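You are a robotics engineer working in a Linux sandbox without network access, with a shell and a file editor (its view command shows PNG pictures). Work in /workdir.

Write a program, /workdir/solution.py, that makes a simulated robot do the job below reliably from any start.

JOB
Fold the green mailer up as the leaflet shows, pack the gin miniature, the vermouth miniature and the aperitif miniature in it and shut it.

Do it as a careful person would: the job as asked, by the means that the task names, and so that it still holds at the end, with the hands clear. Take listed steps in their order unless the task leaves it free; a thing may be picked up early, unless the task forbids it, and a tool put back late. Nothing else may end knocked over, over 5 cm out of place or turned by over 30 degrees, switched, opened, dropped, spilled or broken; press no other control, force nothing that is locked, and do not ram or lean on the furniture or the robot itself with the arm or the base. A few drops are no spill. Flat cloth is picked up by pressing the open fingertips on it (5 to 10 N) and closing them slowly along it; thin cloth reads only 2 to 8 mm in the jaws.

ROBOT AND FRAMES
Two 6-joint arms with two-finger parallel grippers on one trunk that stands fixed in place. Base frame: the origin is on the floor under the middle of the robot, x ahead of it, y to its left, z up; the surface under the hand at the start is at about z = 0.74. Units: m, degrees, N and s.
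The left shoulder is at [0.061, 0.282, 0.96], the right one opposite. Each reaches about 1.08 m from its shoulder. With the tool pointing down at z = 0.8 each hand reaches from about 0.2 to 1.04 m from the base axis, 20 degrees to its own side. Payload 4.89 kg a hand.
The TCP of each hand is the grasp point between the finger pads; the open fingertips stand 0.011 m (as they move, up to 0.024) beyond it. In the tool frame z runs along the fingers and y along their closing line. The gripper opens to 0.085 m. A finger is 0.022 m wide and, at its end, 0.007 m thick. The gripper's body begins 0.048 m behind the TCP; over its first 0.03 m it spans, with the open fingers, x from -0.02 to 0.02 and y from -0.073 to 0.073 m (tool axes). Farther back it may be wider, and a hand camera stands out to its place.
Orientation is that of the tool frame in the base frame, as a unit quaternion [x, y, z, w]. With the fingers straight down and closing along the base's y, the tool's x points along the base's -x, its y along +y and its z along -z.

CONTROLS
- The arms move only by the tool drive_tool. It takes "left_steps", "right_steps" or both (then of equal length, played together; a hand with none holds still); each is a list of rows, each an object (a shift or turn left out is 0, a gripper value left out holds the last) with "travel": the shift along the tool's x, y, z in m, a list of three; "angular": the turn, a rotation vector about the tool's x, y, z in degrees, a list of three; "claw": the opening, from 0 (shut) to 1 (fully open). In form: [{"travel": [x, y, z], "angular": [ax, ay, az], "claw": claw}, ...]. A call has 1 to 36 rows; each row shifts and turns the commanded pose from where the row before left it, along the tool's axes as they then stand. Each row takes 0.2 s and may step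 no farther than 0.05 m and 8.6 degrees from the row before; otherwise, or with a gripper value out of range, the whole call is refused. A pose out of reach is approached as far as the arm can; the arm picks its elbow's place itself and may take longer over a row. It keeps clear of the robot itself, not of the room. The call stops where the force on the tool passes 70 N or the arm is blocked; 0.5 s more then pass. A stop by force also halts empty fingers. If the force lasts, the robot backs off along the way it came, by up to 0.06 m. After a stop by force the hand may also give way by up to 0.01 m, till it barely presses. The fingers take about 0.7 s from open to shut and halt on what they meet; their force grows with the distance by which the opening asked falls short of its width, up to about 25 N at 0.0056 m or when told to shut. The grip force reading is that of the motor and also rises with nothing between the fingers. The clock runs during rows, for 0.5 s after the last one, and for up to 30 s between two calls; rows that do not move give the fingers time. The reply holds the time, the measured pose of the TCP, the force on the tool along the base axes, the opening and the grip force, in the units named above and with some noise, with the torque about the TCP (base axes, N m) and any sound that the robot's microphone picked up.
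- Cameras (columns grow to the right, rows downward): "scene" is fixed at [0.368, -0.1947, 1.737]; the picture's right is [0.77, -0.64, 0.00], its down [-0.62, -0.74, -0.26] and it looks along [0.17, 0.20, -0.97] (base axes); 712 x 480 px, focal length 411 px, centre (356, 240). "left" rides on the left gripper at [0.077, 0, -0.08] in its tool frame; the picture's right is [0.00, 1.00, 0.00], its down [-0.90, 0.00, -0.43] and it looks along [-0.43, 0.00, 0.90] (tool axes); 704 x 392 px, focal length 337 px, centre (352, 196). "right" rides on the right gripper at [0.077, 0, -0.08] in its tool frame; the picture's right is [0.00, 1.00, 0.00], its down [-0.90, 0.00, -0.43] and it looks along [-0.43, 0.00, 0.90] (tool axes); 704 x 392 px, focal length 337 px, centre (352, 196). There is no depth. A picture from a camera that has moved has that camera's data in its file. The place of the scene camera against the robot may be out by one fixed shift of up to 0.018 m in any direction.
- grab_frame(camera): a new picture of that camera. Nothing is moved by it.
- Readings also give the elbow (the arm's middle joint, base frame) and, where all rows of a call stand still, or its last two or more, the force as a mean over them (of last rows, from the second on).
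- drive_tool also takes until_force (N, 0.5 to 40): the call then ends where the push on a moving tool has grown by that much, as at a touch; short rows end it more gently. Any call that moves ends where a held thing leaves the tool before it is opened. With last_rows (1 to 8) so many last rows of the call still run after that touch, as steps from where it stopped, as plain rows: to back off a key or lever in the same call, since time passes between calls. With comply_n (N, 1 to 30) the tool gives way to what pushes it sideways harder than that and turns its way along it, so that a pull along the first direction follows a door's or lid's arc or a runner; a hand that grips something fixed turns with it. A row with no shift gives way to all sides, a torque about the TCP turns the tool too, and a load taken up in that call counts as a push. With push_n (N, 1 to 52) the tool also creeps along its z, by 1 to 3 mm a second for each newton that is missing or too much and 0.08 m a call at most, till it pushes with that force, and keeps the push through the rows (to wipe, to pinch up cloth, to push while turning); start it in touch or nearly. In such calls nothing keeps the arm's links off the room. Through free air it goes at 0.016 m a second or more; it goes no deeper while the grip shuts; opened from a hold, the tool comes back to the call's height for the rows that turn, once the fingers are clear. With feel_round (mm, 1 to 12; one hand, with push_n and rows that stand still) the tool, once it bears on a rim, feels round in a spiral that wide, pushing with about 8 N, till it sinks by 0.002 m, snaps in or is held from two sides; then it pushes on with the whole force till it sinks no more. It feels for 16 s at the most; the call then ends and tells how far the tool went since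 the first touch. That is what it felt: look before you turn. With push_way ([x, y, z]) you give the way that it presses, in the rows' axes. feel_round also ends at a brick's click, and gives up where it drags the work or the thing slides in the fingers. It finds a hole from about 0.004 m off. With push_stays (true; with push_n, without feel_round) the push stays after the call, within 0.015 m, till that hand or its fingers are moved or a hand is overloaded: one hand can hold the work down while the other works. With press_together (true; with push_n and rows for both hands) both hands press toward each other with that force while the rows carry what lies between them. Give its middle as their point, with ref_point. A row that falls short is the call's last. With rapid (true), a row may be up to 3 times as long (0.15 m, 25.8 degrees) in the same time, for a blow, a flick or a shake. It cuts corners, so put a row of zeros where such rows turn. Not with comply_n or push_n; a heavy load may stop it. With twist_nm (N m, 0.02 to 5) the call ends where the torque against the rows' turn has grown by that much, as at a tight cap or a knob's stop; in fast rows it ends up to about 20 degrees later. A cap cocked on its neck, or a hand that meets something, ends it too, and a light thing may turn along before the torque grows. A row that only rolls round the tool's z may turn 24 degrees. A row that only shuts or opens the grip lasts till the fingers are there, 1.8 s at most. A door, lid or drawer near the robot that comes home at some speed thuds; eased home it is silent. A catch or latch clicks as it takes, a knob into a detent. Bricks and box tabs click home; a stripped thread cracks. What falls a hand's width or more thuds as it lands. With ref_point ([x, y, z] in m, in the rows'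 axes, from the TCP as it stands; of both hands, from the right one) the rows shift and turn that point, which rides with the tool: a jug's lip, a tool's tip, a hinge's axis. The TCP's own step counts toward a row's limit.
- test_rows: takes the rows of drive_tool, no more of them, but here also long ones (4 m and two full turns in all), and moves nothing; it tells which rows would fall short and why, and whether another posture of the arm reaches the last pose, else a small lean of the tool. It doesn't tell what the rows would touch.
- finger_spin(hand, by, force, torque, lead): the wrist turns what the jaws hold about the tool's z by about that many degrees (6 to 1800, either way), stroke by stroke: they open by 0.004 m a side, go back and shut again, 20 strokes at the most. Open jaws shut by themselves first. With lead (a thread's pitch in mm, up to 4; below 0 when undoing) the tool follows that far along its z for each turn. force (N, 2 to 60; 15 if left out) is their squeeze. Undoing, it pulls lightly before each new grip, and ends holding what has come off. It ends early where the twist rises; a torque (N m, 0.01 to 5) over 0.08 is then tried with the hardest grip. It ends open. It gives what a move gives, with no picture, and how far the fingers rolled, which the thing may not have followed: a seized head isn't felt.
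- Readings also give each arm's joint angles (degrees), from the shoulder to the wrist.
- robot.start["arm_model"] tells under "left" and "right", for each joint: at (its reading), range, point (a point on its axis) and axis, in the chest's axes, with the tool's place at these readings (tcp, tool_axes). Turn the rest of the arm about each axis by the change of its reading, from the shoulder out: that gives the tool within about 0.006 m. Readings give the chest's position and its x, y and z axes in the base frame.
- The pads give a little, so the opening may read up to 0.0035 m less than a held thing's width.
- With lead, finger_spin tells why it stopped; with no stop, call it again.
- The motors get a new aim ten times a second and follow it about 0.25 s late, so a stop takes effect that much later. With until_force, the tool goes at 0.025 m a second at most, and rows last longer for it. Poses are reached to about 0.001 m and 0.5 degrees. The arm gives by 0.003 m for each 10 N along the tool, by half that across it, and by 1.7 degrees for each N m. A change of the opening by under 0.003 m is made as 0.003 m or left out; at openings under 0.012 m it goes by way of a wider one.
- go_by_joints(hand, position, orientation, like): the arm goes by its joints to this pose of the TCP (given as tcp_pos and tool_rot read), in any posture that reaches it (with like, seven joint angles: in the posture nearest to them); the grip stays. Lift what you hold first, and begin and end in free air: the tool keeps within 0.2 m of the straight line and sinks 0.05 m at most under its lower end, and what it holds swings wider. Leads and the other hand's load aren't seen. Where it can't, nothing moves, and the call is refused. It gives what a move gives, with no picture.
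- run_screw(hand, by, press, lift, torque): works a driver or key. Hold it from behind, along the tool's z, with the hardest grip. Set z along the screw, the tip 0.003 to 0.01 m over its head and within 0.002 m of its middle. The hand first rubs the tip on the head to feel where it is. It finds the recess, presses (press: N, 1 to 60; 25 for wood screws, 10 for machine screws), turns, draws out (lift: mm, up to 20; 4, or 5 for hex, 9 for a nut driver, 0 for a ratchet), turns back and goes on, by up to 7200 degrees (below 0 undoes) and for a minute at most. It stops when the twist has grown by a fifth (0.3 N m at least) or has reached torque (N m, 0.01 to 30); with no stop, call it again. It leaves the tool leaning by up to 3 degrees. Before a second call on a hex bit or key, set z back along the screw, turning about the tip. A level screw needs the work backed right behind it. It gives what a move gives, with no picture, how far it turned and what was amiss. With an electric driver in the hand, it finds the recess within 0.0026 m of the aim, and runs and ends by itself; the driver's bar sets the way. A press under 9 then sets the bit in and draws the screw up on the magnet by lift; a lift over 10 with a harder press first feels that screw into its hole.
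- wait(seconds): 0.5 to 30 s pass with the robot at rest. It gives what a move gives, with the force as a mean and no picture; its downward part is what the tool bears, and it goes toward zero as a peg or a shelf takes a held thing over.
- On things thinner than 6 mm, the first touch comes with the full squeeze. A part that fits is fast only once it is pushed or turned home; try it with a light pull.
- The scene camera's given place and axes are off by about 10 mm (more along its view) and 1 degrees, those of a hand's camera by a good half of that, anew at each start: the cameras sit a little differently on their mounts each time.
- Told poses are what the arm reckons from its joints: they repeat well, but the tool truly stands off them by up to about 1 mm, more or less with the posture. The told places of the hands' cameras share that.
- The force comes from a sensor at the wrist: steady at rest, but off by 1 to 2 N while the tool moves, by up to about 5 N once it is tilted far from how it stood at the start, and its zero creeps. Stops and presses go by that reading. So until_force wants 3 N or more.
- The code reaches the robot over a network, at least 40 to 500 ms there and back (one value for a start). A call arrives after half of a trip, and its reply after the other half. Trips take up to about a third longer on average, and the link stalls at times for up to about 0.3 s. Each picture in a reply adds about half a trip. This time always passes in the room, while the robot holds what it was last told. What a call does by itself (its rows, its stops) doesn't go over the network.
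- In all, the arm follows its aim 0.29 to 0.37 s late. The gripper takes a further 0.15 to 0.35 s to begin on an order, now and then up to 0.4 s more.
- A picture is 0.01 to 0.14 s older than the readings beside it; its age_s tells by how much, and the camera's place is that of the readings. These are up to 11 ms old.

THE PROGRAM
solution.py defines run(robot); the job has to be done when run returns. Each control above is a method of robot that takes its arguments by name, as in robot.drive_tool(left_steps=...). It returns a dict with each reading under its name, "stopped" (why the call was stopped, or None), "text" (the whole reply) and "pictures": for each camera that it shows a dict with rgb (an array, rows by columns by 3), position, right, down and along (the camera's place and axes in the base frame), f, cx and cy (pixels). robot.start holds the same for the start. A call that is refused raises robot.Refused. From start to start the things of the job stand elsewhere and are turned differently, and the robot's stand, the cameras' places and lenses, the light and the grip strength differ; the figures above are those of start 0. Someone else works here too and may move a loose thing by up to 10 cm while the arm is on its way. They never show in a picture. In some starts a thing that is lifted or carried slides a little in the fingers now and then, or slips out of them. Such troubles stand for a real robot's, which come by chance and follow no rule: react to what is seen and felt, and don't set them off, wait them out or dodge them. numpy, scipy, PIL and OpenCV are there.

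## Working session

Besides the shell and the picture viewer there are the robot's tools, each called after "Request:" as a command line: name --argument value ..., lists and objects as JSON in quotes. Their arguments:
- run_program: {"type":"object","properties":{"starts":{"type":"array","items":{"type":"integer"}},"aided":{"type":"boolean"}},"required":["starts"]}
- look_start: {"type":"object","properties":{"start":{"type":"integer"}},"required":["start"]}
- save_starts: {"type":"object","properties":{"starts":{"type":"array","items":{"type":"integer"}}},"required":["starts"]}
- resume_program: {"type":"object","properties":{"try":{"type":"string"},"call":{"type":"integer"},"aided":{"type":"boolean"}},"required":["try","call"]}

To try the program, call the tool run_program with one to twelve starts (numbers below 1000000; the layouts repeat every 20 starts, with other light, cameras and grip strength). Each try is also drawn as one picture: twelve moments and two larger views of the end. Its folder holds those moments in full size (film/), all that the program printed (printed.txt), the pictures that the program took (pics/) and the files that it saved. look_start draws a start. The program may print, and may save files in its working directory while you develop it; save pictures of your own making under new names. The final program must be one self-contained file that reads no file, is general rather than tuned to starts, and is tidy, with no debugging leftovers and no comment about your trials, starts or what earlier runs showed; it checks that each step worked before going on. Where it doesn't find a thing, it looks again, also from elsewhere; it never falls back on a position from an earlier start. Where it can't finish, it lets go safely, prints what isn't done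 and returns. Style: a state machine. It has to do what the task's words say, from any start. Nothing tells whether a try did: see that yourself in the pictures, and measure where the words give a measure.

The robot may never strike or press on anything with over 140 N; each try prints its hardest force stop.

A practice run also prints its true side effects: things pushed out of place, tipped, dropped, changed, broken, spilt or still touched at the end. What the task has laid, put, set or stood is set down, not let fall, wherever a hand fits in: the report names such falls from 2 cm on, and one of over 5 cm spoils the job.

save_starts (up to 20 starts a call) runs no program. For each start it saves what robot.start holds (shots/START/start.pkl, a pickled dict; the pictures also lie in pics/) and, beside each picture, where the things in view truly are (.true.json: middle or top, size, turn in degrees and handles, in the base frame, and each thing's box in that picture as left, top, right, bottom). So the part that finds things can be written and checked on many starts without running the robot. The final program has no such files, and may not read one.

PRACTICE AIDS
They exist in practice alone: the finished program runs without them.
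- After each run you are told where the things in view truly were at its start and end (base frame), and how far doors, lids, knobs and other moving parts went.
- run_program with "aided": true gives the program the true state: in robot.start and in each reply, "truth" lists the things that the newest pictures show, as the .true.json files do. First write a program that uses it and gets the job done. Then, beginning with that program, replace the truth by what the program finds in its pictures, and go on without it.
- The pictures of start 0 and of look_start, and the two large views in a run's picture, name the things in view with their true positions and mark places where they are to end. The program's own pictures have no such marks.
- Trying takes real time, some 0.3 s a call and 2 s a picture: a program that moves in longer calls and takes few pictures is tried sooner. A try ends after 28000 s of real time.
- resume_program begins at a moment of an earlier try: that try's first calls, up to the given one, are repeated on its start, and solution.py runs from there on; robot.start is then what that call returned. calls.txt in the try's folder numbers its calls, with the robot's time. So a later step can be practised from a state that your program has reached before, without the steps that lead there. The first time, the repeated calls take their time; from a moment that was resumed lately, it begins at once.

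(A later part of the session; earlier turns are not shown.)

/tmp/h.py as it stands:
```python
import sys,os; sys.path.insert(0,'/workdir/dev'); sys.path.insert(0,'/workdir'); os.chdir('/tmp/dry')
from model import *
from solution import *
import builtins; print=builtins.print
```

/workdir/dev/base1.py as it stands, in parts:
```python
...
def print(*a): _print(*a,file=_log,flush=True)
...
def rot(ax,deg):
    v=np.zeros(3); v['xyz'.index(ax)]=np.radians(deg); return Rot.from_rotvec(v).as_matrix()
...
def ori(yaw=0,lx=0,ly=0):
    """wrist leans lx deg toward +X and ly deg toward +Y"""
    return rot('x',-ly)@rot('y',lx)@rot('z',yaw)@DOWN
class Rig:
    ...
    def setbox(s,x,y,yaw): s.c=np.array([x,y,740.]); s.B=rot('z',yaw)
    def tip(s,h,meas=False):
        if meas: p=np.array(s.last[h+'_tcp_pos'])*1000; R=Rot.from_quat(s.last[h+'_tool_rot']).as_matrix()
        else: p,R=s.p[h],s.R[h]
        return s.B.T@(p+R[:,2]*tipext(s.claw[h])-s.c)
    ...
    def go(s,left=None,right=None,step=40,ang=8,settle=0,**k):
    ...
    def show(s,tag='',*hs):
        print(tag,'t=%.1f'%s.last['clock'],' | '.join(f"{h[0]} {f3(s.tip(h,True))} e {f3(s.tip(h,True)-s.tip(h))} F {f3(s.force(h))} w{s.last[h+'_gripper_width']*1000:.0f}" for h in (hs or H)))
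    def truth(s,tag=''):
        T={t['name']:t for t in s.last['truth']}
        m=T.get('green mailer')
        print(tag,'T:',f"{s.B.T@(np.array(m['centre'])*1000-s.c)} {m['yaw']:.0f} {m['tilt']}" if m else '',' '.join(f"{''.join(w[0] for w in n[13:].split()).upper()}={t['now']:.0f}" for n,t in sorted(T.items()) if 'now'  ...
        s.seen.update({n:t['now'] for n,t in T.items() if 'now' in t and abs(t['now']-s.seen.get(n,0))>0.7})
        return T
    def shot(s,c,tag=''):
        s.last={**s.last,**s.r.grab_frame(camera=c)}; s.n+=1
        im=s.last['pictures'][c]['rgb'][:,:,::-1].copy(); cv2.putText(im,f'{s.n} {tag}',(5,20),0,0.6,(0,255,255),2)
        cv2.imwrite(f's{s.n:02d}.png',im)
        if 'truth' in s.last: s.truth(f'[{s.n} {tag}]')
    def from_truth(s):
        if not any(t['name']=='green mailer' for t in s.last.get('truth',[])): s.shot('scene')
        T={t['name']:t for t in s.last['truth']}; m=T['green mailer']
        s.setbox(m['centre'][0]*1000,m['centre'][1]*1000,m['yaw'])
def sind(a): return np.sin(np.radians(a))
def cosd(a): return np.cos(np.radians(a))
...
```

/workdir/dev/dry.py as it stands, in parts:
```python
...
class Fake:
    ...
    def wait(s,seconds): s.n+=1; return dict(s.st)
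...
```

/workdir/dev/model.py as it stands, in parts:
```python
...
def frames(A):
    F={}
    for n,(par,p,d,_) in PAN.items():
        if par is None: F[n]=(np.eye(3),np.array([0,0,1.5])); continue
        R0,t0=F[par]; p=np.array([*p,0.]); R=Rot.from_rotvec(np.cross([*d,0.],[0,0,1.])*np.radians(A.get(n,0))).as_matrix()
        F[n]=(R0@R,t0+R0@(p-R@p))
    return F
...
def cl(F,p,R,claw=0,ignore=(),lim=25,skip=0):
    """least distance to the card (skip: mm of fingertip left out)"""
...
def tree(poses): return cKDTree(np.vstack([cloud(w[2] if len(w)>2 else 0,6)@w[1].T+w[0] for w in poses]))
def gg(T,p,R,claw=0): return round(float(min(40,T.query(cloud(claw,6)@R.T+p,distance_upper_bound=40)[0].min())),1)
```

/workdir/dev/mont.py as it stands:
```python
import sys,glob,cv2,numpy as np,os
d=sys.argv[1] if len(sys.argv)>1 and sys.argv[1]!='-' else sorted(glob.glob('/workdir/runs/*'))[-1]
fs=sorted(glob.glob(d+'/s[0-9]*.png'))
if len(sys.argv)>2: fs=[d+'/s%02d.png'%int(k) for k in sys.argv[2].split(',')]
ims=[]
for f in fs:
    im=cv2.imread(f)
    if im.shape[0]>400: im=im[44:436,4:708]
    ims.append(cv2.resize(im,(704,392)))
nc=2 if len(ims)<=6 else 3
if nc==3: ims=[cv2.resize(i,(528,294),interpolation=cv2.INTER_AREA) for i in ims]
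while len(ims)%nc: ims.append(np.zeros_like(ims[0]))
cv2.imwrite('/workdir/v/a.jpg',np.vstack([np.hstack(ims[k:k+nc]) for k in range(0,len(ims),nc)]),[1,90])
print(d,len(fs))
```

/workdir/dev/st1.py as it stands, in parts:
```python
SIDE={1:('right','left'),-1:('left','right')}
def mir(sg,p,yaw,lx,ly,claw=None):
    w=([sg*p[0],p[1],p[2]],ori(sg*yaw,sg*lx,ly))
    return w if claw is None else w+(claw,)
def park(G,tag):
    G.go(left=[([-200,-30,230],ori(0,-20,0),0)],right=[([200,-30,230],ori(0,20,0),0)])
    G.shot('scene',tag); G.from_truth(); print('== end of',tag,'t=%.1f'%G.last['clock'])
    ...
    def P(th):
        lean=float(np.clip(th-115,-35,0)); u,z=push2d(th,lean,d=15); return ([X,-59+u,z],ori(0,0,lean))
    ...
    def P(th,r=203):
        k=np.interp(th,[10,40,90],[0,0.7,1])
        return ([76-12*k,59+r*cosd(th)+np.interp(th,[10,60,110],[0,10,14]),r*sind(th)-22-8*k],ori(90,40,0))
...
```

View /workdir/v/a.png

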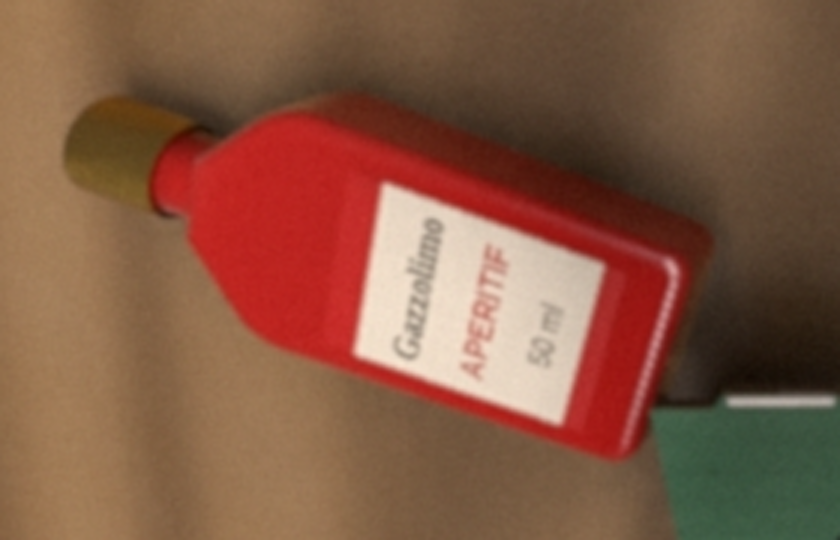

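```bash
cd /workdir
cat >> dev/st1.py <<'E'
def wrap(a): return (a+180)%360-180
def psi(R): return np.degrees(np.arctan2(-R[1,0],-R[0,0]))
def swing(G,h,p,yaw,ly,claw):
    a=psi(G.R[h]); fy=np.degrees(np.arctan2(G.B[1,0],G.B[0,0]))+90; b=wrap(fy+yaw); p0=G.tip(h)
    G.go(**{h:[(p0+(np.array(p)-p0)*t,rot('z',a+(b-a)*t-fy)@ori(0,0,ly),claw) for t in (1/3,2/3,1)]})
def pack(G,T,name,h,X,last=False):
    box=(G.c.copy(),G.B.copy()); t=T[name+' miniature']; ly=0 if last else -20; gy=-34 if last else 12
    G.setbox(t['centre'][0]*1000,t['centre'][1]*1000,t['yaw']+(0 if last else 180)); R=ori(0,0,ly)
    swing(G,h,[0,gy,120],0,ly,0.9); G.shot(h)
    zt=6 if last else 8
    G.go(**{h:[([0,gy,40],R),([0,gy,zt],R)]},step=15)
    G.go(**{h:[([0,gy,zt],R,0.4)]},settle=4); G.show('grip',h); print('  tcp z',G.last[h+'_tcp_pos'][2],G.last[h+'_grasp_force'])
    G.go(**{h:[([0,gy,115],R)]},step=25,settle=3); G.show('up',h); G.shot(h)
    G.c,G.B=box
    swing(G,h,[X,gy+5,115],0,ly,0.4)
    G.go(**{h:[([X,gy+5,zt+12],R)]},step=15); G.go(**{h:[([X,gy+5,zt+2.5],R)]},step=4,settle=2); G.show('down',h)
    G.go(**{h:[([X,gy+5,zt+3.5],R,0.59)]},settle=3); G.show('open',h); G.shot(h)
    G.go(**{h:[([X,gy+5,45],R)]},step=15)
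    if not last:
        s=np.sign(X)
        G.go(**{h:[([-s*22,14,45],R,0),([-s*22,14,45],R,0),([-s*22,14,45],R,0),([-s*22,14,9],R)]},step=15)
        G.go(**{h:[([s*16,14,9],R)]},step=6,settle=2); G.show('push',h)
        G.go(**{h:[([s*10,14,12],R),([s*10,0,115],R)]},step=20)
    else: G.go(**{h:[([X,gy,115],R)]},step=20)
    G.shot(h)
    for t in G.last['truth']:
        if 'miniature' in t['name']: print('   ',t['name'],G.B.T@(np.array(t['centre'])*1000-G.c),t['yaw'],t['tilt'])
    G.go(**{h:[([200 if h=='right' else -200,-30,200],ori(0,0,0),0)]})
def packall(G):
    G.shot('scene'); G.from_truth(); T={t['name']:t for t in G.last['truth']}
    for n,c,y in (('gin',(.777,.257),93),('vermouth',(.693,.346),-60),('aperitif',(.711,-.203),-100)): T[n+' miniature']={'centre':c,'yaw':y}
    pack(G,T,'gin','left',20); pack(G,T,'vermouth','left',-20); pack(G,T,'aperitif','right',0,True)
    park(G,'pack')
E
sed -i 's/G.go(\*\*{h:\[(\[-s\*22,14,45\],R,0),(\[-s\*22,14,45\],R,0),(\[-s\*22,14,45\],R,0),(\[-s\*22,14,9\],R)\]},step=15)/G.go(**{h:[([-s*17,14,45],R,0)]*4+[([-s*17,14,9],R)]},step=15)/; s/pack(G,T,.vermouth.,.left.,-20)/pack(G,T,"vermouth","left",-20)/' dev/st1.py
dev/mk 'packall(G)'; python3 dev/dry.py 561 19 -77 2>&1 | tail; tail -1 runs/031_start9/calls.txt
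```

```text
calls 52 time 85
137 358.3 s grab_frame
```

```bash
cd /workdir && sed -i 's/\[(\[-s\*17,14,45\],R,0)\]\*4+\[(\[-s\*17,14,9\],R)\]/[([-s*15,14,45],R,0)]*4+[([-s*15,14,17],R)]/; s/(\[s\*16,14,9\],R)/([s*20,14,17],R)/; s/(\[s\*10,14,12\],R)/([s*12,14,19],R)/; s/,.left.,20)/,"left",22)/; s/"left",-20)/"left",-22)/' dev/st1.py && dev/mk 'packall(G)' && tail -22 dev/st1.py | head -12
```

```text
    G.go(**{h:[([0,gy,zt],R,0.4)]},settle=4); G.show('grip',h); print('  tcp z',G.last[h+'_tcp_pos'][2],G.last[h+'_grasp_force'])
    G.go(**{h:[([0,gy,115],R)]},step=25,settle=3); G.show('up',h); G.shot(h)
    G.c,G.B=box
    swing(G,h,[X,gy+5,115],0,ly,0.4)
    G.go(**{h:[([X,gy+5,zt+12],R)]},step=15); G.go(**{h:[([X,gy+5,zt+2.5],R)]},step=4,settle=2); G.show('down',h)
    G.go(**{h:[([X,gy+5,zt+3.5],R,0.59)]},settle=3); G.show('open',h); G.shot(h)
    G.go(**{h:[([X,gy+5,45],R)]},step=15)
    if not last:
        s=np.sign(X)
        G.go(**{h:[([-s*15,14,45],R,0)]*4+[([-s*15,14,17],R)]},step=15)
        G.go(**{h:[([s*20,14,17],R)]},step=6,settle=2); G.show('push',h)
        G.go(**{h:[([s*12,14,19],R),([s*10,0,115],R)]},step=20)
```

Request:
resume_program --try "031_start9" --call 137 --aided true

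```text
start 9: the program ran to its end; ended at 445 s after 52 calls; force stops 0; side effects: none; picture: runs/032_start9/film.png
truly, at the start (base frame, m): green mailer middle [0.551, 0.015, 0.741], turned -80.0 degrees; gin miniature middle [0.777, 0.257, 0.75], turned 93.0 degrees; green mailer inside top [0.555, 0.016, 0.743], turned -80.0 degrees; vermouth miniature middle [0.693, 0.346, 0.75], turned -60.0 degrees; aperitif miniature middle [0.698, -0.203, 0.75], turned -96.0 degrees; green mailer right inner wall middle [0.584, -0.179, 0.741], turned to 0.0 degrees (shut 90.0, open 0.0); green mailer right wall top middle [0.578, -0.144, 0.741], turned to 0.0 degrees (shut 90.0, open 0.0); green mailer right back ear middle [0.659, -0.084, 0.741], turned to 0.0 degrees (shut 90.0, open 0.0); green mailer right outer wall middle [0.572, -0.109, 0.741], turned to -0.0 degrees (shut 90.0, open 0.0); green mailer right lid wing middle [0.748, -0.059, 0.741], turned to 0.0 degrees (shut 90.0, open 0.0); green mailer left inner wall middle [0.517, 0.21, 0.741], turned to 0.0 degrees (shut 90.0, open 0.0); green mailer right front ear middle [0.482, -0.115, 0.741], turned to -0.0 degrees (shut 90.0, open 0.0); green mailer left wall top middle [0.523, 0.175, 0.741], turned to 0.0 degrees (shut 90.0, open 0.0); green mailer left back ear middle [0.62, 0.145, 0.741], turned to 0.0 degrees (shut 90.0, open 0.0); green mailer left outer wall middle [0.529, 0.139, 0.741], turned to -0.0 degrees (shut 90.0, open 0.0); green mailer back wall middle [0.641, 0.031, 0.741], turned to -0.0 degrees (shut 90.0, open 0.0)
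truly, at the end (base frame, m): green mailer middle [0.451, -0.143, 0.741], turned -107.0 degrees; gin miniature middle [0.583, -0.025, 0.75], turned 116.0 degrees; vermouth miniature middle [0.557, 0.067, 0.75], turned 102.0 degrees; aperitif miniature middle [0.566, 0.021, 0.75], turned -77.0 degrees; green mailer tuck flap middle [0.432, -0.137, 0.926], turned to 1.3 degrees (shut 90.0, open 0.0); green mailer lid middle [0.477, -0.151, 0.855], turned to 33.8 degrees (shut 90.0, open 0.0); green mailer right lid wing middle [0.447, -0.252, 0.855], turned to -1.3 degrees (shut 90.0, open 0.0); green mailer left lid wing middle [0.507, -0.049, 0.855], turned to 1.5 degrees (shut 90.0, open 0.0); green mailer back wall middle [0.507, -0.16, 0.774], turned to 89.5 degrees (shut 90.0, open 0.0); green mailer right wall top middle [0.424, -0.229, 0.807], turned to 89.7 degrees (shut 90.0, open 0.0); green mailer left wall top middle [0.477, -0.056, 0.806], turned to 93.7 degrees (shut 90.0, open 0.0); green mailer right inner wall middle [0.425, -0.225, 0.775], turned to 89.7 degrees (shut 90.0, open 0.0); green mailer right outer wall middle [0.423, -0.232, 0.774], turned to 89.6 degrees (shut 90.0, open 0.0); green mailer left inner wall middle [0.476, -0.06, 0.774], turned to 85.7 degrees (shut 90.0, open 0.0); green mailer left outer wall middle [0.478, -0.053, 0.774], turned to 89.6 degrees (shut 90.0, open 0.0); green mailer front wall middle [0.394, -0.125, 0.774], turned to 89.4 degrees (shut 90.0, open 0.0)
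truly, parts that move: green mailer right inner wall turns from 90 (shut) to 0 (open) degrees: 0 at the start, 0 to 96.3 on the way, 89.7 at the end; green mailer right wall top turns from 90 (shut) to 0 (open) degrees: 0 at the start, 0 to 89.7 on the way, 89.7 at the end; green mailer right back ear turns from 90 (shut) to 0 (open) degrees: 0 at the start, 0 to 0 on the way, 0 at the end; green mailer right outer wall turns from 90 (shut) to 0 (open) degrees: -0 at the start, -0 to 89.6 on the way, 89.6 at the end; green mailer right lid wing turns from 90 (shut) to 0 (open) degrees: 0 at the start, -7.4 to 0.1 on the way, -1.3 at the end; green mailer left inner wall turns from 90 (shut) to 0 (open) degrees: 0 at the start, 0 to 86.4 on the way, 85.7 at the end; green mailer right front ear turns from 90 (shut) to 0 (open) degrees: -0 at the start, -0 to 89.5 on the way, 89.5 at the end; green mailer left wall top turns from 90 (shut) to 0 (open) degrees: 0 at the start, 0 to 94.4 on the way, 93.7 at the end
```

```bash
cd /workdir && dev/L; python3 dev/mont.py
```

```text
[1 ] T: [561.  19. 741.] -77 0 LBE=90 LFE=90 LIW=86 LOW=90 LWT=93 RFE=90 ROW=90 RWT=83 TF=1
[2 ] T: [ 226.4 -228.2    1. ] -77 0 BW=89 RIW=96
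grip t=365.7 l 1.1,11.3,6.9 e 1.1,-0.7,-1.1 F -0.2,-0.1,-0.6 w44
  tcp z 0.7689 28.2
up t=368.0 l 0.9,11.4,114.1 e 0.9,-0.6,-0.9 F -0.0,-0.3,-1.7 w44
[3 ] T: [ 226.4 -228.2    1. ] -77 0 
down t=374.5 l 23.1,16.9,22.3 e 1.1,-0.1,11.8 F -2.9,5.9,26.1 w44
open t=376.1 l 23.0,15.4,23.5 e 1.0,-1.6,12.0 F -2.6,2.9,27.4 w50
[4 ] T: [ 117.1 -115.3   42. ] -69 44 BW=85 LLW=-4 L=62 RWT=90 TF=4
push t=382.4 l 20.0,12.9,18.7 e 0.0,-1.1,1.7 F -2.5,0.7,4.7 w0
[5 ] T: [ 131.2 -147.3    1. ] -99 0 BW=89 FW=89 LLW=-1 L=30 RLW=-1 TF=1
    gin miniature [47.8 11.5 10. ] 116.0 0
    vermouth miniature [-288.9  202.2   10. ] -60.0 0
    aperitif miniature [250.1  96.2  10. ] -100.0 0
[6 ] T: [-299.6  457.     1. ] -99 0 RIW=90
grip t=396.2 l -0.2,11.6,7.6 e -0.2,-0.4,-0.4 F -0.7,-0.2,0.7 w44
  tcp z 0.7695 28.0
up t=398.5 l 0.0,12.0,114.0 e 0.0,-0.0,-1.0 F -0.6,-0.4,-0.8 w44
[7 ] T: [-299.6  457.     1. ] -99 0 
down t=407.4 l -21.6,17.0,9.5 e 0.4,0.0,-1.0 F -0.2,0.1,-1.1 w44
open t=408.9 l -21.6,16.3,10.7 e 0.4,-0.7,-0.8 F 0.2,-0.0,-0.3 w50
[8 ] T: [ 131.2 -147.3    1. ] -99 0 
push t=415.0 l -19.7,13.9,16.8 e 0.3,-0.1,-0.2 F 0.1,0.3,-0.7 w0
[9 ] T: [ 133.1 -143.6    1. ] -107 0 LLW=2 L=34
    gin miniature [47.8 11.5 10. ] 116.0 0
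    vermouth miniature [-47.7   6.9  10. ] 102.0 0
    aperitif miniature [250.1  96.2  10. ] -100.0 0
[10 ] T: [ -13.9 -266.5    1. ] -107 0 
grip t=427.3 r 0.6,-35.2,6.9 e 0.6,-1.2,0.9 F 0.8,-0.6,2.0 w44
  tcp z 0.7703 26.9
up t=429.6 r 0.7,-35.4,115.4 e 0.7,-1.4,0.4 F 0.3,-0.1,-1.9 w44
[11 ] T: [ -13.9 -266.5    1. ] -107 0 
down t=436.1 r -0.2,-30.4,8.3 e -0.2,-1.4,-0.2 F 0.4,-0.1,-1.2 w44
open t=437.7 r -0.0,-30.4,9.2 e -0.0,-1.4,-0.3 F 0.3,0.1,-0.5 w50
[12 ] T: [ 133.1 -143.6    1. ] -107 0 
[13 ] T: [ 133.1 -143.6    1. ] -107 0 
    gin miniature [47.8 11.5 10. ] 116.0 0
    vermouth miniature [-47.7   6.9  10. ] 102.0 0
    aperitif miniature [-0.8  5.3 10. ] -77.0 0
[14 pack] T: [ 133.1 -143.6    1. ] -107 0 
== end of pack t=444.3
/workdir/runs/032_start9 14
```

```bash
cd /workdir && python3 - <<'E'
s=open('dev/st1.py').read()
s=s.replace("    swing(G,h,[X,gy+5,115],0,ly,0.4)\n","    sx=1 if h=='right' else -1\n    swing(G,h,[sx*290,0,115],0,ly,0.4); G.go(**{h:[([sx*150,-50,115],R),([X,-20,115],R),([X,gy+5,100],R)]})\n")
s=s.replace("G.go(**{h:[([200 if h=='right' else -200,-30,200],ori(0,0,0),0)]})","G.go(**{h:[([sx*150,-50,130],R,0),([sx*290,0,150],ori(0,0,0),0)]})")
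s=s.replace("    pack(G,T,'gin',","    G.go(left=[([-290,0,150],ori(0,0,0),0)]); pack(G,T,'gin',").replace('    pack(G,T,"gin",','    G.go(left=[([-290,0,150],ori(0,0,0),0)]); pack(G,T,"gin",')
s=s.replace("G.go(**{h:[([s*20,14,17],R)]}","G.go(**{h:[([s*23,14,17],R)]}")
open('dev/st1.py','w').write(s)
E
dev/mk 'packall(G)'; tail -6 solution.py
```

```text
    for n,c,y in (('gin',(.777,.257),93),('vermouth',(.693,.346),-60),('aperitif',(.711,-.203),-100)): T[n+' miniature']={'centre':c,'yaw':y}
    G.go(left=[([-290,0,150],ori(0,0,0),0)]); pack(G,T,'gin',"left",22); pack(G,T,"vermouth","left",-22); pack(G,T,'aperitif','right',0,True)
    park(G,'pack')
def run(robot):
    G=Rig(robot)
    packall(G)
```

Request:
resume_program --try "031_start9" --call 137 --aided true

```text
start 9: the program ran to its end; ended at 454 s after 56 calls; force stops 0; side effects: none; picture: runs/033_start9/film.png
truly, at the start (base frame, m): green mailer middle [0.551, 0.015, 0.741], turned -80.0 degrees; gin miniature middle [0.777, 0.257, 0.75], turned 93.0 degrees; green mailer inside top [0.555, 0.016, 0.743], turned -80.0 degrees; vermouth miniature middle [0.693, 0.346, 0.75], turned -60.0 degrees; aperitif miniature middle [0.698, -0.203, 0.75], turned -96.0 degrees; green mailer right inner wall middle [0.584, -0.179, 0.741], turned to 0.0 degrees (shut 90.0, open 0.0); green mailer right wall top middle [0.578, -0.144, 0.741], turned to 0.0 degrees (shut 90.0, open 0.0); green mailer right back ear middle [0.659, -0.084, 0.741], turned to 0.0 degrees (shut 90.0, open 0.0); green mailer right outer wall middle [0.572, -0.109, 0.741], turned to -0.0 degrees (shut 90.0, open 0.0); green mailer right lid wing middle [0.748, -0.059, 0.741], turned to 0.0 degrees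 (shut 90.0, open 0.0); green mailer left inner wall middle [0.517, 0.21, 0.741], turned to 0.0 degrees (shut 90.0, open 0.0); green mailer right front ear middle [0.482, -0.115, 0.741], turned to -0.0 degrees (shut 90.0, open 0.0); green mailer left wall top middle [0.523, 0.175, 0.741], turned to 0.0 degrees (shut 90.0, open 0.0); green mailer left back ear middle [0.62, 0.145, 0.741], turned to 0.0 degrees (shut 90.0, open 0.0); green mailer left outer wall middle [0.529, 0.139, 0.741], turned to -0.0 degrees (shut 90.0, open 0.0); green mailer back wall middle [0.641, 0.031, 0.741], turned to -0.0 degrees (shut 90.0, open 0.0)
truly, at the end (base frame, m): green mailer middle [0.563, 0.019, 0.741], turned -76.0 degrees; gin miniature middle [0.582, -0.034, 0.753], turned 115.0 degrees; green mailer inside top [0.566, 0.02, 0.743], turned -76.0 degrees; vermouth miniature middle [0.556, 0.075, 0.753], turned 92.0 degrees; aperitif miniature middle [0.567, 0.021, 0.753], turned -77.0 degrees; green mailer right lid wing middle [0.648, -0.07, 0.864], turned to 0.1 degrees (shut 90.0, open 0.0); green mailer left lid wing middle [0.598, 0.137, 0.864], turned to 0.0 degrees (shut 90.0, open 0.0); green mailer right wall top middle [0.584, -0.069, 0.807], turned to 83.1 degrees (shut 90.0, open 0.0); green mailer left wall top middle [0.541, 0.107, 0.806], turned to 93.2 degrees (shut 90.0, open 0.0); green mailer tuck flap middle [0.626, 0.034, 0.95], turned to 0.8 degrees (shut 90.0, open 0.0); green mailer right outer wall middle [0.585, -0.072, 0.774], turned to 89.6 degrees (shut 90.0, open 0.0); green mailer right front ear middle [0.552, -0.076, 0.773], turned to 89.5 degrees (shut 90.0, open 0.0); green mailer left outer wall middle [0.541, 0.11, 0.774], turned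 to 89.6 degrees (shut 90.0, open 0.0); green mailer right inner wall middle [0.583, -0.065, 0.775], turned to 96.2 degrees (shut 90.0, open 0.0); green mailer left front ear middle [0.509, 0.099, 0.773], turned to 89.5 degrees (shut 90.0, open 0.0); green mailer left inner wall middle [0.542, 0.103, 0.774], turned to 86.2 degrees (shut 90.0, open 0.0)
truly, parts that move: green mailer right inner wall turns from 90 (shut) to 0 (open) degrees: 0 at the start, 0 to 96.2 on the way, 96.2 at the end; green mailer right wall top turns from 90 (shut) to 0 (open) degrees: 0 at the start, 0 to 83.1 on the way, 83.1 at the end; green mailer right back ear turns from 90 (shut) to 0 (open) degrees: 0 at the start, 0 to 89.5 on the way, 89.5 at the end; green mailer right outer wall turns from 90 (shut) to 0 (open) degrees: -0 at the start, -0 to 89.6 on the way, 89.6 at the end; green mailer right lid wing turns from 90 (shut) to 0 (open) degrees: 0 at the start, 0 to 0.1 on the way, 0.1 at the end; green mailer left inner wall turns from 90 (shut) to 0 (open) degrees: 0 at the start, 0 to 86.2 on the way, 86.2 at the end; green mailer right front ear turns from 90 (shut) to 0 (open) degrees: -0 at the start, -0 to 89.5 on the way, 89.5 at the end; green mailer left wall top turns from 90 (shut) to 0 (open) degrees: 0 at the start, 0 to 93.2 on the way, 93.2 at the end
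```

```bash
cd /workdir && dev/L; python3 dev/mont.py - 2,3,4,5,8,9,11,12,13
```

```text
[1 ] T: [561.  19. 741.] -77 0 LBE=90 LIW=86 LOW=90 LWT=93 RIW=96 ROW=90 RWT=83 TF=1
[2 ] T: [ 226.4 -228.2    1. ] -77 0 BW=89
grip t=366.8 l 1.6,11.1,7.4 e 1.6,-0.9,-0.6 F -0.2,0.4,-0.6 w44
  tcp z 0.7694 28.6
up t=369.2 l 0.9,11.6,114.2 e 0.9,-0.4,-0.8 F -0.1,0.0,-1.8 w44
[3 ] T: [ 226.4 -228.2    1. ] -77 0 
down t=378.4 l 22.4,15.9,10.9 e 0.4,-1.1,0.4 F -0.1,-0.2,-1.1 w44
open t=379.9 l 22.5,15.0,11.9 e 0.5,-2.0,0.4 F -0.1,0.0,-0.1 w50
[4 ] T: [0. 0. 1.] -77 0 FW=89
push t=386.3 l 23.7,12.1,17.8 e 0.7,-1.9,0.8 F -0.5,-0.2,-0.2 w0
[5 ] T: [0.2 1.  1. ] -77 0 RFE=90
    gin miniature [56.1  7.6 13. ] 115.0 0
    vermouth miniature [-288.9  202.2   10. ] -60.0 0
    aperitif miniature [250.1  96.2  10. ] -100.0 0
[6 ] T: [-217.7  276.9    1. ] -77 0 
grip t=400.5 l -0.4,12.9,7.4 e -0.4,0.9,-0.6 F -1.1,0.1,0.4 w44
  tcp z 0.7693 28.4
up t=402.9 l -0.9,12.7,114.5 e -0.9,0.7,-0.5 F -1.0,-0.3,-0.6 w44
[7 ] T: [-217.7  276.9    1. ] -77 0 
down t=414.2 l -22.0,15.6,10.5 e 0.0,-1.4,0.0 F -0.2,0.0,-1.1 w44
open t=415.7 l -21.9,15.0,11.7 e 0.1,-2.0,0.2 F 0.0,0.1,0.0 w50
[8 ] T: [0.2 1.  1. ] -77 0 
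push t=422.1 l -22.8,12.6,16.9 e 0.2,-1.4,-0.1 F 0.4,-0.4,-0.2 w0
[9 ] T: [0.2 1.  1. ] -77 0 LFE=90
    gin miniature [56.1  7.6 13. ] 115.0 0
    vermouth miniature [-55.9   6.8  13. ] 92.0 0
    aperitif miniature [250.1  96.2  10. ] -100.0 0
[10 ] T: [-192.8 -185.3    1. ] -77 0 
grip t=433.9 r 0.8,-36.0,6.7 e 0.8,-2.0,0.7 F 0.3,0.2,-0.7 w44
  tcp z 0.7701 27.0
up t=436.3 r 0.6,-35.3,115.5 e 0.6,-1.3,0.5 F -0.0,0.6,-1.3 w44
[11 ] T: [-192.8 -185.3    1. ] -77 0 
down t=445.0 r -0.4,-29.6,9.7 e -0.4,-0.6,1.2 F 0.7,-0.1,1.2 w44
open t=446.5 r -0.5,-30.0,9.7 e -0.5,-1.0,0.2 F 0.6,0.1,0.0 w50
[12 ] T: [0.4 1.9 1. ] -76 0 L=-2
[13 ] T: [0.4 1.9 1. ] -76 0 
    gin miniature [56.4  8.5 13. ] 115.0 0
    vermouth miniature [-55.7   7.7  13. ] 92.0 0
    aperitif miniature [-0.6  6.3 13. ] -77.0 0
[14 pack] T: [0.4 1.9 1. ] -76 0 
== end of pack t=453.5
/workdir/runs/033_start9 9
```

View /workdir/v/a.jpg

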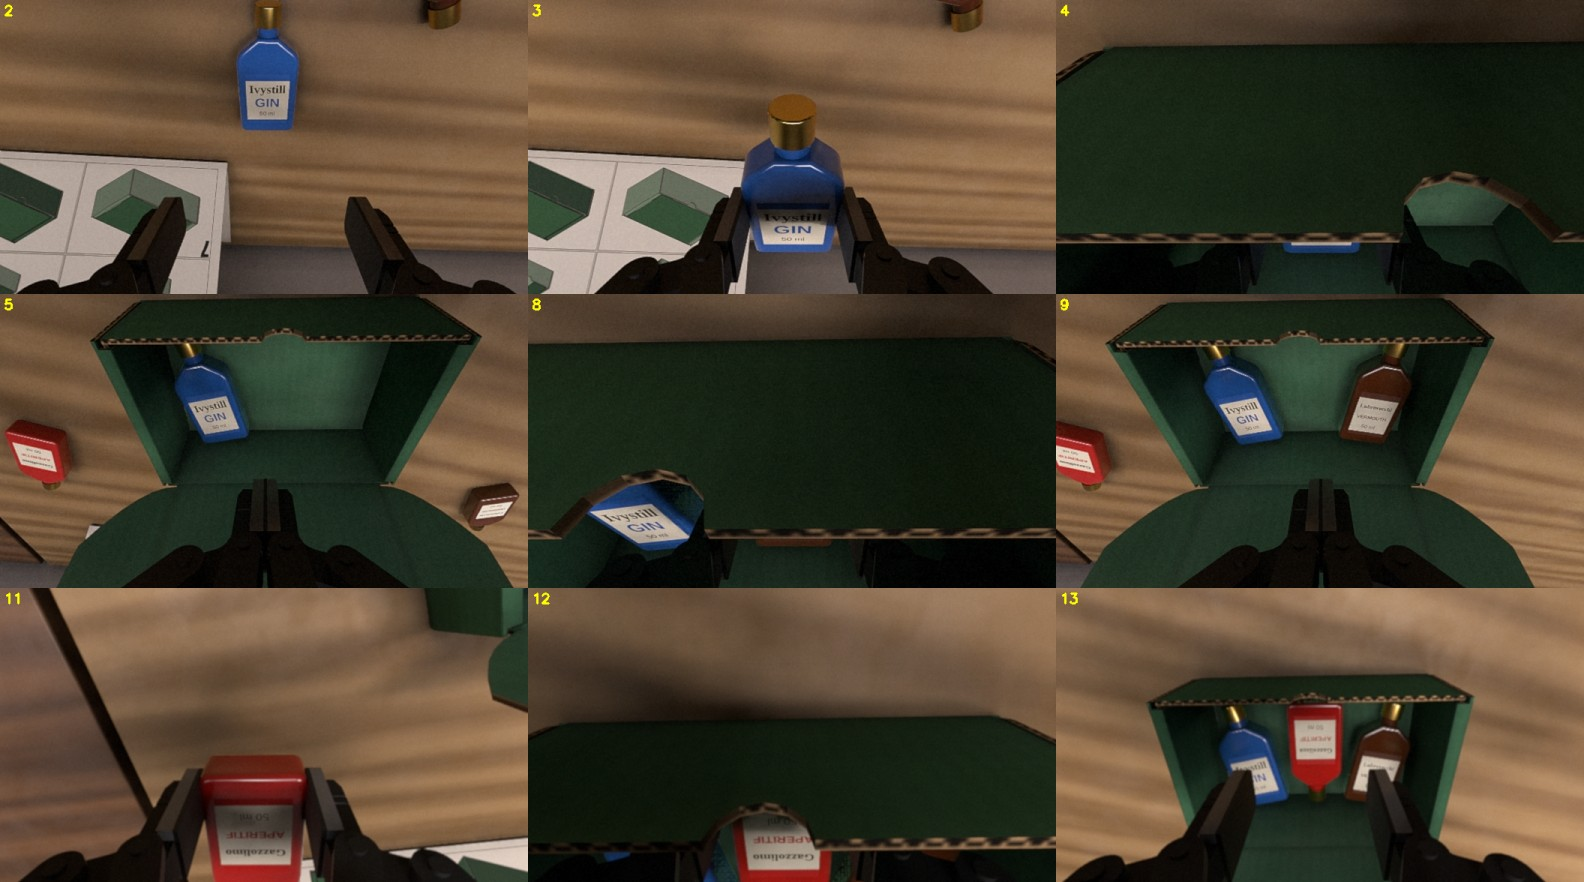

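```bash
cd /workdir && cat > /tmp/s.py <<'E'
exec(open('/tmp/h.py').read())
base=dict(FW=89,BW=89,RFE=90,RBE=90,LFE=90,LBE=90,ROW=90,RWT=90,RIW=90,LOW=90,LWT=90,LIW=90)
T=tree([mir(1,[-45,-59,68],-90,-20,-10)])
def pose(e,yaw,lx,ly,z=108,rho=38):
    R=ori(yaw,lx,ly); n=np.array([sind(e),cosd(e),0]); sup=11*abs(n@R[:,0])+7.3*abs(n@R[:,1])+1.5
    return np.array([82,60.5,z])+rho*np.array([cosd(e),-sind(e),0])+sup*n,R
for e in (0,30,60,90,120,150,170):
  F=frames({**base,'RLW':e,'L':0 if e<100 else -3}); res=[]
  for yaw in (-30,0,30,60,90,120):
    for lx in (0,15,30,45):
      for ly in (-40,-30,-15,0,15,30,40):
        if np.degrees(np.arccos(cosd(lx)*cosd(ly)))>52: continue
        p,R=pose(e,yaw,lx,ly)
        c=min(cl(F,p,R,0,skip=25),(gg(T,p,R)-10,'h'))
        res.append((c,yaw,lx,ly))
  print(e,' '.join(f'{r[1:]}:{r[0][0]:.0f}{r[0][1]}' for r in sorted(res,key=lambda r:-r[0][0])[:12]))
E
python3 /tmp/s.py
```

```text
0 (0, 0, 40):15RLW (0, 15, 40):14RLW (0, 30, 40):13RLW (30, 15, 40):12RLW (30, 0, 40):12RLW (30, 30, 40):12RLW (0, 0, 30):11RLW (0, 30, 30):10RLW (0, 15, 30):10RLW (-30, 0, 40):10TF (-30, 15, 40):10RLW (-30, 30, 40):8RLW
30 (0, 30, 40):16RLW (-30, 30, 40):16RLW (-30, 30, 30):13RLW (30, 30, 40):13RLW (0, 15, 40):13RLW (-30, 45, 15):13RLW (0, 30, 30):13RLW (-30, 15, 40):12TF (-30, 15, 30):12RLW (120, 30, 40):12RLW (120, 15, 40):11RLW (60, 30, 40):10RLW
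60 (120, 30, 40):17RLW (120, 45, 15):16RLW (-30, 45, 15):15RLW (120, 30, 30):15RLW (120, 45, 0):15RLW (-30, 30, 40):15RLW (-30, 30, 30):13RLW (120, 45, -15):13RLW (90, 30, 40):13RLW (-30, 45, 0):12RLW (120, 30, 15):12RLW (0, 45, 15):12RLW
90 (90, 45, -15):17RLW (90, 45, 0):17RLW (90, 45, 15):17RLW (60, 45, -15):15RLW (60, 45, 0):14RLW (60, 45, 15):14RLW (120, 45, -15):14RLW (120, 45, 0):14RLW (120, 45, 15):14RLW (60, 30, -40):12RLW (90, 30, -40):12RLW (90, 30, -30):12RLW
120 (60, 30, -40):20RLW (60, 45, -15):18RLW (30, 45, -15):18RLW (30, 30, -40):18RLW (60, 30, -30):18RLW (90, 30, -40):16RLW (60, 15, -40):16RLW (60, 45, 0):16RLW (30, 30, -30):16RLW (60, 30, -15):15RLW (30, 45, 0):14RLW (90, 45, -15):14RLW
150 (0, 30, -40):21RLW (30, 30, -40):20RLW (30, 15, -40):20RLW (0, 30, -30):18RLW (30, 30, -30):17RLW (-30, 30, -40):17RLW (0, 15, -40):17RLW (60, 30, -40):17RLW (30, 15, -30):16RLW (60, 15, -40):16RLW (120, 30, -40):15RLW (90, 30, -40):15RLW
170 (0, 15, -40):20RLW (-30, 30, -40):18RLW (0, 30, -40):18RLW (0, 0, -40):17h (-30, 15, -40):17RLW (30, 15, -40):17RLW (30, 0, -40):16h (0, 0, -30):15RLW (120, 30, -40):15RLW (0, 30, -30):14TF (120, 15, -40):14RLW (30, 30, -40):14RLW
```

```bash
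cd /workdir && cat >> dev/st1.py <<'E'
def wingpose(sg,e,z=108,rho=38):
    E=[0,30,60,90,120,150,170]
    yaw=np.interp(e,E,[0,0,0,20,30,10,0]); lx=np.interp(e,E,[20,30,42,45,35,25,15]); ly=np.interp(e,E,[30,28,15,0,-22,-33,-35])
    R=ori(yaw,lx,ly); n=np.array([sind(e),cosd(e),0]); sup=11*abs(n@R[:,0])+7.3*abs(n@R[:,1])+1.5
    return mir(sg,np.array([82,60.5,z])+rho*np.array([cosd(e),-sind(e),0])+sup*n,yaw,lx,ly,0)
def wing(G,sg):
    w,h=SIDE[sg]; P=lambda e:wingpose(sg,e)
    G.go(**{h:[mir(sg,[-70,-65,130],-90,-20,0,0),mir(sg,[-35,-60,82],-90,-20,0)]})
    G.go(**{h:[mir(sg,[-35,-60,63],-90,-20,0)]},step=5,settle=2); G.show('hold',h)
    G.go(**{w:[mir(sg,[260,20,150],0,20,15,0),mir(sg,[220,110,120],0,20,30),P(-25)]})
    for es in ((0,15,30,45),(60,75,90),(105,120,135,150),(160,170),(180,)):
        G.go(**{w:[P(e) for e in es]},step=10,settle=2); G.show('wing',w); G.truth()
    G.go(**{w:[P(e) for e in (160,140,120,100,85,70)]+[mir(sg,[190,30,130],0,35,0)]},step=20); G.truth()
    G.go(**{h:[mir(sg,[-70,-70,130],-90,-20,0,0)]})
    park(G,'wing')
E
dev/mk 'G.shot("scene"); G.from_truth(); wing(G,1); wing(G,-1)'; python3 dev/dry.py 563 19 -76
```

```text
calls 25 time 57
```

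Request:
resume_program --try "033_start9" --call 193 --aided true

```text
start 9: the program ran to its end; ended at 511 s after 25 calls; force stops 0; side effects: none; picture: runs/034_start9/film.png
truly, at the start (base frame, m): green mailer middle [0.551, 0.015, 0.741], turned -80.0 degrees; gin miniature middle [0.777, 0.257, 0.75], turned 93.0 degrees; green mailer inside top [0.555, 0.016, 0.743], turned -80.0 degrees; vermouth miniature middle [0.693, 0.346, 0.75], turned -60.0 degrees; aperitif miniature middle [0.698, -0.203, 0.75], turned -96.0 degrees; green mailer right inner wall middle [0.584, -0.179, 0.741], turned to 0.0 degrees (shut 90.0, open 0.0); green mailer right wall top middle [0.578, -0.144, 0.741], turned to 0.0 degrees (shut 90.0, open 0.0); green mailer right back ear middle [0.659, -0.084, 0.741], turned to 0.0 degrees (shut 90.0, open 0.0); green mailer right outer wall middle [0.572, -0.109, 0.741], turned to -0.0 degrees (shut 90.0, open 0.0); green mailer right lid wing middle [0.748, -0.059, 0.741], turned to 0.0 degrees (shut 90.0, open 0.0); green mailer left inner wall middle [0.517, 0.21, 0.741], turned to 0.0 degrees (shut 90.0, open 0.0); green mailer right front ear middle [0.482, -0.115, 0.741], turned to -0.0 degrees (shut 90.0, open 0.0); green mailer left wall top middle [0.523, 0.175, 0.741], turned to 0.0 degrees (shut 90.0, open 0.0); green mailer left back ear middle [0.62, 0.145, 0.741], turned to 0.0 degrees (shut 90.0, open 0.0); green mailer left outer wall middle [0.529, 0.139, 0.741], turned to -0.0 degrees (shut 90.0, open 0.0); green mailer back wall middle [0.641, 0.031, 0.741], turned to -0.0 degrees (shut 90.0, open 0.0)
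truly, at the end (base frame, m): green mailer middle [0.556, 0.01, 0.741], turned -74.0 degrees; gin miniature middle [0.577, -0.042, 0.753], turned 118.0 degrees; green mailer inside top [0.56, 0.011, 0.743], turned -74.0 degrees; vermouth miniature middle [0.547, 0.066, 0.753], turned 95.0 degrees; aperitif miniature middle [0.561, 0.012, 0.753], turned -74.0 degrees; green mailer right lid wing middle [0.612, -0.057, 0.864], turned to 94.0 degrees (shut 90.0, open 0.0); green mailer left lid wing middle [0.568, 0.098, 0.865], turned to 92.4 degrees (shut 90.0, open 0.0); green mailer right wall top middle [0.581, -0.077, 0.807], turned to 83.0 degrees (shut 90.0, open 0.0); green mailer tuck flap middle [0.613, 0.026, 0.95], turned to 0.8 degrees (shut 90.0, open 0.0); green mailer left wall top middle [0.532, 0.097, 0.806], turned to 93.0 degrees (shut 90.0, open 0.0); green mailer right outer wall middle [0.582, -0.08, 0.774], turned to 89.6 degrees (shut 90.0, open 0.0); green mailer right inner wall middle [0.58, -0.073, 0.775], turned to 96.3 degrees (shut 90.0, open 0.0); green mailer left outer wall middle [0.531, 0.1, 0.774], turned to 89.6 degrees (shut 90.0, open 0.0); green mailer right back ear middle [0.613, -0.068, 0.773], turned to 89.5 degrees (shut 90.0, open 0.0); green mailer left inner wall middle [0.533, 0.093, 0.774], turned to 86.4 degrees (shut 90.0, open 0.0); green mailer lid middle [0.614, 0.026, 0.864], turned to 0.4 degrees (shut 90.0, open 0.0)
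truly, parts that move: green mailer right inner wall turns from 90 (shut) to 0 (open) degrees: 0 at the start, 0 to 96.3 on the way, 96.3 at the end; green mailer right wall top turns from 90 (shut) to 0 (open) degrees: 0 at the start, 0 to 83.1 on the way, 83 at the end; green mailer right back ear turns from 90 (shut) to 0 (open) degrees: 0 at the start, 0 to 89.5 on the way, 89.5 at the end; green mailer right outer wall turns from 90 (shut) to 0 (open) degrees: -0 at the start, -0 to 89.6 on the way, 89.6 at the end; green mailer right lid wing turns from 90 (shut) to 0 (open) degrees: 0 at the start, 0 to 171.8 on the way, 94 at the end; green mailer left inner wall turns from 90 (shut) to 0 (open) degrees: 0 at the start, 0 to 86.4 on the way, 86.4 at the end; green mailer right front ear turns from 90 (shut) to 0 (open) degrees: -0 at the start, -0 to -0 on the way, -0 at the end; green mailer left wall top turns from 90 (shut) to 0 (open) degrees: 0 at the start, 0 to 93.2 on the way, 93 at the end
```

```bash
cd /workdir && dev/L; python3 dev/mont.py
```

```text
[1 ] T: [563.  19. 741.] -76 0 LBE=90 LIW=86 LOW=90 LWT=93 RBE=90 RIW=96 ROW=90 RWT=83 TF=1
hold t=459.4 l -35.4,-59.4,68.8 e -0.4,0.6,5.8 F -0.7,-0.4,14.2 w0
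wing t=464.6 r 117.1,42.0,109.0 e -0.1,0.0,1.0 F 2.6,1.9,-1.9 w0
 T: [-0.2 -1.   2. ] -77 1 FW=91 L=8 RLW=25
wing t=467.3 r 92.4,22.7,109.1 e 1.4,0.2,1.1 F 5.5,0.9,-0.2 w0
 T: [ 0.7 -1.2  2. ] -77 0 RLW=79
wing t=470.0 r 54.7,31.5,109.8 e 0.3,-0.7,1.8 F 1.9,-1.5,2.5 w0
 T: [-0.2 -1.   1. ] -77 0 L=-2 RLW=149
wing t=472.4 r 46.7,43.5,108.9 e 0.3,0.0,0.9 F -0.4,-1.5,2.3 w0
 T: [-0.2 -1.   1. ] -77 0 L=-4 RLW=166
wing t=473.7 r 44.6,48.5,108.9 e 0.6,-0.4,0.9 F 1.1,-1.4,1.6 w0
 T: [-0.2 -1.   1. ] -77 0 BW=88 RLW=172
 T: [-0.2 -1.   1. ] -77 0 BW=89 L=-2 RLW=95
[2 wing] T: [-0.2 -1.   1. ] -77 0 
== end of wing t=482.3
hold t=487.9 r 35.5,-59.6,69.6 e 0.5,0.4,6.6 F 0.5,-2.5,17.0 w0
wing t=493.1 l -117.4,42.2,107.0 e -0.2,0.2,-1.0 F 0.0,3.6,1.0 w0
 T: [-0.2 -1.   1. ] -76 0 LLW=36
wing t=495.8 l -91.8,22.7,107.0 e -0.8,0.2,-1.0 F -2.6,3.1,-0.5 w0
 T: [-0.2 -1.   1. ] -76 0 LLW=83 L=1
wing t=498.6 l -55.0,31.6,107.8 e -0.5,-0.6,-0.2 F -1.0,-0.4,-0.1 w0
 T: [-0.2 -1.   1. ] -76 0 LLW=147 L=-3
wing t=500.1 l -46.5,42.9,107.0 e -0.1,-0.6,-1.0 F -0.4,-1.3,-1.2 w0
 T: [-0.2 -1.   1. ] -76 0 LLW=164 L=-4
wing t=501.5 l -44.2,48.0,107.4 e -0.2,-0.9,-0.6 F -0.9,-1.2,-1.2 w0
 T: [-0.2 -1.   1. ] -76 0 BW=88 LLW=172
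 T: [-0.2 -1.   1. ] -76 0 BW=89 LLW=92 L=-1
[3 wing] T: [ 7.4 -7.9  1. ] -74 0 L=0
== end of wing t=510.3
/workdir/runs/034_start9 3
```

```bash
cd /workdir && cat >> dev/st1.py <<'E'
def lidpt(al,ta,d,ly):
    """fingertip that touches the tuck d from its crease; al: lid's opening, ta: tuck's fold"""
    b=al-ta; u=np.array([-cosd(b),sind(b)]); n=np.array([sind(b),cosd(b)])
    c=np.array([59,66.5])+114.7*np.array([-cosd(al),sind(al)])+d*u+1.5*n
    f=np.array([cosd(ly),-sind(ly)]); c=c+11*np.sign(f@n)*f
    return ([-10,c[0],c[1]],ori(0,-10,ly),0)
def lid(G):
    A=ori(90,15,-40)
    G.go(right=[([150,-120,130],ori(45,15,-20),0),([15,-100,70],A),([15,-71,52],A)],left=[([-200,60,280],ori(0,-10,0),0),([-10,100,270],ori(0,-10,10)),lidpt(97,0,40,10)])
    G.go(left=[lidpt(a,0,40,10) for a in (90,80,70,60,52,45)],step=15,settle=2); G.show('45'); G.truth()
    G.go(right=[([40,-110,50],A),([220,-100,80],ori(90,20,-15)),([250,60,100],ori(90,20,10))])
    G.go(left=[lidpt(a,0,40,10) for a in (35,25,15,8,2)],step=15,settle=2); G.show('0','left'); G.truth()
    A=ori(90,20,20)
    G.go(right=[([180,120,80],A),([10,110,60],A),([10,71,35],A)])
    LY=lambda t:np.interp(t,[0,15,60],[10,-20,-30])
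    P=lambda al,t:lidpt(al,t,42,LY(t))
    for ws in ([(1,15),(2,30),(3.5,45)],[(6,60),(9,75)],[(14,84),(22,92)],[(30,99),(35,106)],[(35,112),(30,112)],[(25,110),(18,105)]):
        G.go(left=[P(*w) for w in ws],step=8,settle=2); G.show(str(ws[-1])); G.truth()
    G.go(left=[([-10,-95,80],None)],step=15,settle=3); G.truth('free')
    G.go(left=[([-10,-80,150],ori(0,-10,0)),([-10,-35,135],ori(0,-10,0))]); G.shot('left')
    G.go(left=[([-10,-42,80],ori(0,-10,0)),([-10,-42,64],ori(0,-10,0))],step=8,settle=3); G.show('press'); G.truth()
    G.go(left=[([-10,-42,150],ori(0,-10,0))],right=[([10,110,70],A),([200,100,120],A)],settle=5); G.truth()
    park(G,'lid')
    G.r.wait(seconds=10); G.shot('scene')
E
dev/mk 'G.shot("scene"); G.from_truth(); lid(G)'; python3 dev/dry.py 556 10 -74
```

```text
calls 21 time 44
```

Request:
resume_program --try "034_start9" --call 218 --aided true

```text
start 9: the program ran to its end; ended at 565 s after 21 calls; force stops 0; side effects: none; picture: runs/035_start9/film.png
truly, at the start (base frame, m): green mailer middle [0.551, 0.015, 0.741], turned -80.0 degrees; gin miniature middle [0.777, 0.257, 0.75], turned 93.0 degrees; green mailer inside top [0.555, 0.016, 0.743], turned -80.0 degrees; vermouth miniature middle [0.693, 0.346, 0.75], turned -60.0 degrees; aperitif miniature middle [0.698, -0.203, 0.75], turned -96.0 degrees; green mailer right inner wall middle [0.584, -0.179, 0.741], turned to 0.0 degrees (shut 90.0, open 0.0); green mailer right wall top middle [0.578, -0.144, 0.741], turned to 0.0 degrees (shut 90.0, open 0.0); green mailer right back ear middle [0.659, -0.084, 0.741], turned to 0.0 degrees (shut 90.0, open 0.0); green mailer right outer wall middle [0.572, -0.109, 0.741], turned to -0.0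 degrees (shut 90.0, open 0.0); green mailer right lid wing middle [0.748, -0.059, 0.741], turned to 0.0 degrees (shut 90.0, open 0.0); green mailer left inner wall middle [0.517, 0.21, 0.741], turned to 0.0 degrees (shut 90.0, open 0.0); green mailer right front ear middle [0.482, -0.115, 0.741], turned to -0.0 degrees (shut 90.0, open 0.0); green mailer left wall top middle [0.523, 0.175, 0.741], turned to 0.0 degrees (shut 90.0, open 0.0); green mailer left back ear middle [0.62, 0.145, 0.741], turned to 0.0 degrees (shut 90.0, open 0.0); green mailer left outer wall middle [0.529, 0.139, 0.741], turned to -0.0 degrees (shut 90.0, open 0.0); green mailer back wall middle [0.641, 0.031, 0.741], turned to -0.0 degrees (shut 90.0, open 0.0)
truly, at the end (base frame, m): green mailer middle [0.557, 0.011, 0.741], turned -75.0 degrees; aperitif miniature middle [0.561, 0.013, 0.753], turned -75.0 degrees; green mailer right wall top middle [0.58, -0.076, 0.807], turned to 82.8 degrees (shut 90.0, open 0.0); green mailer left wall top middle [0.534, 0.098, 0.806], turned to 92.7 degrees (shut 90.0, open 0.0); green mailer left lid wing middle [0.533, 0.089, 0.795], turned to 91.1 degrees (shut 90.0, open 0.0); green mailer right lid wing middle [0.575, -0.067, 0.795], turned to 94.3 degrees (shut 90.0, open 0.0); green mailer right outer wall middle [0.581, -0.079, 0.774], turned to 89.6 degrees (shut 90.0, open 0.0); green mailer left outer wall middle [0.533, 0.101, 0.774], turned to 89.6 degrees (shut 90.0, open 0.0); green mailer right inner wall middle [0.579, -0.073, 0.775], turned to 96.5 degrees (shut 90.0, open 0.0); green mailer left inner wall middle [0.535, 0.094, 0.774], turned to 86.7 degrees (shut 90.0, open 0.0); green mailer lid middle [0.56, 0.012, 0.819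], turned to 77.6 degrees (shut 90.0, open 0.0); green mailer tuck flap middle [0.504, -0.003, 0.802], turned to 98.8 degrees (shut 90.0, open 0.0); green mailer front wall middle [0.499, -0.004, 0.774], turned to 88.9 degrees (shut 90.0, open 0.0); green mailer back wall middle [0.614, 0.026, 0.774], turned to 90.0 degrees (shut 90.0, open 0.0)
truly, parts that move: green mailer right inner wall turns from 90 (shut) to 0 (open) degrees: 0 at the start, 0 to 96.5 on the way, 96.5 at the end; green mailer right wall top turns from 90 (shut) to 0 (open) degrees: 0 at the start, 0 to 83.1 on the way, 82.8 at the end; green mailer right back ear turns from 90 (shut) to 0 (open) degrees: 0 at the start, 0 to 89.5 on the way, 89.5 at the end; green mailer right outer wall turns from 90 (shut) to 0 (open) degrees: -0 at the start, -0 to 89.6 on the way, 89.6 at the end; green mailer right lid wing turns from 90 (shut) to 0 (open) degrees: 0 at the start, 0 to 171.8 on the way, 94.3 at the end; green mailer left inner wall turns from 90 (shut) to 0 (open) degrees: 0 at the start, 0 to 86.7 on the way, 86.7 at the end; green mailer right front ear turns from 90 (shut) to 0 (open) degrees: -0 at the start, -0 to -0 on the way, -0 at the end; green mailer left wall top turns from 90 (shut) to 0 (open) degrees: 0 at the start, 0 to 93.2 on the way, 92.7 at the end
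```

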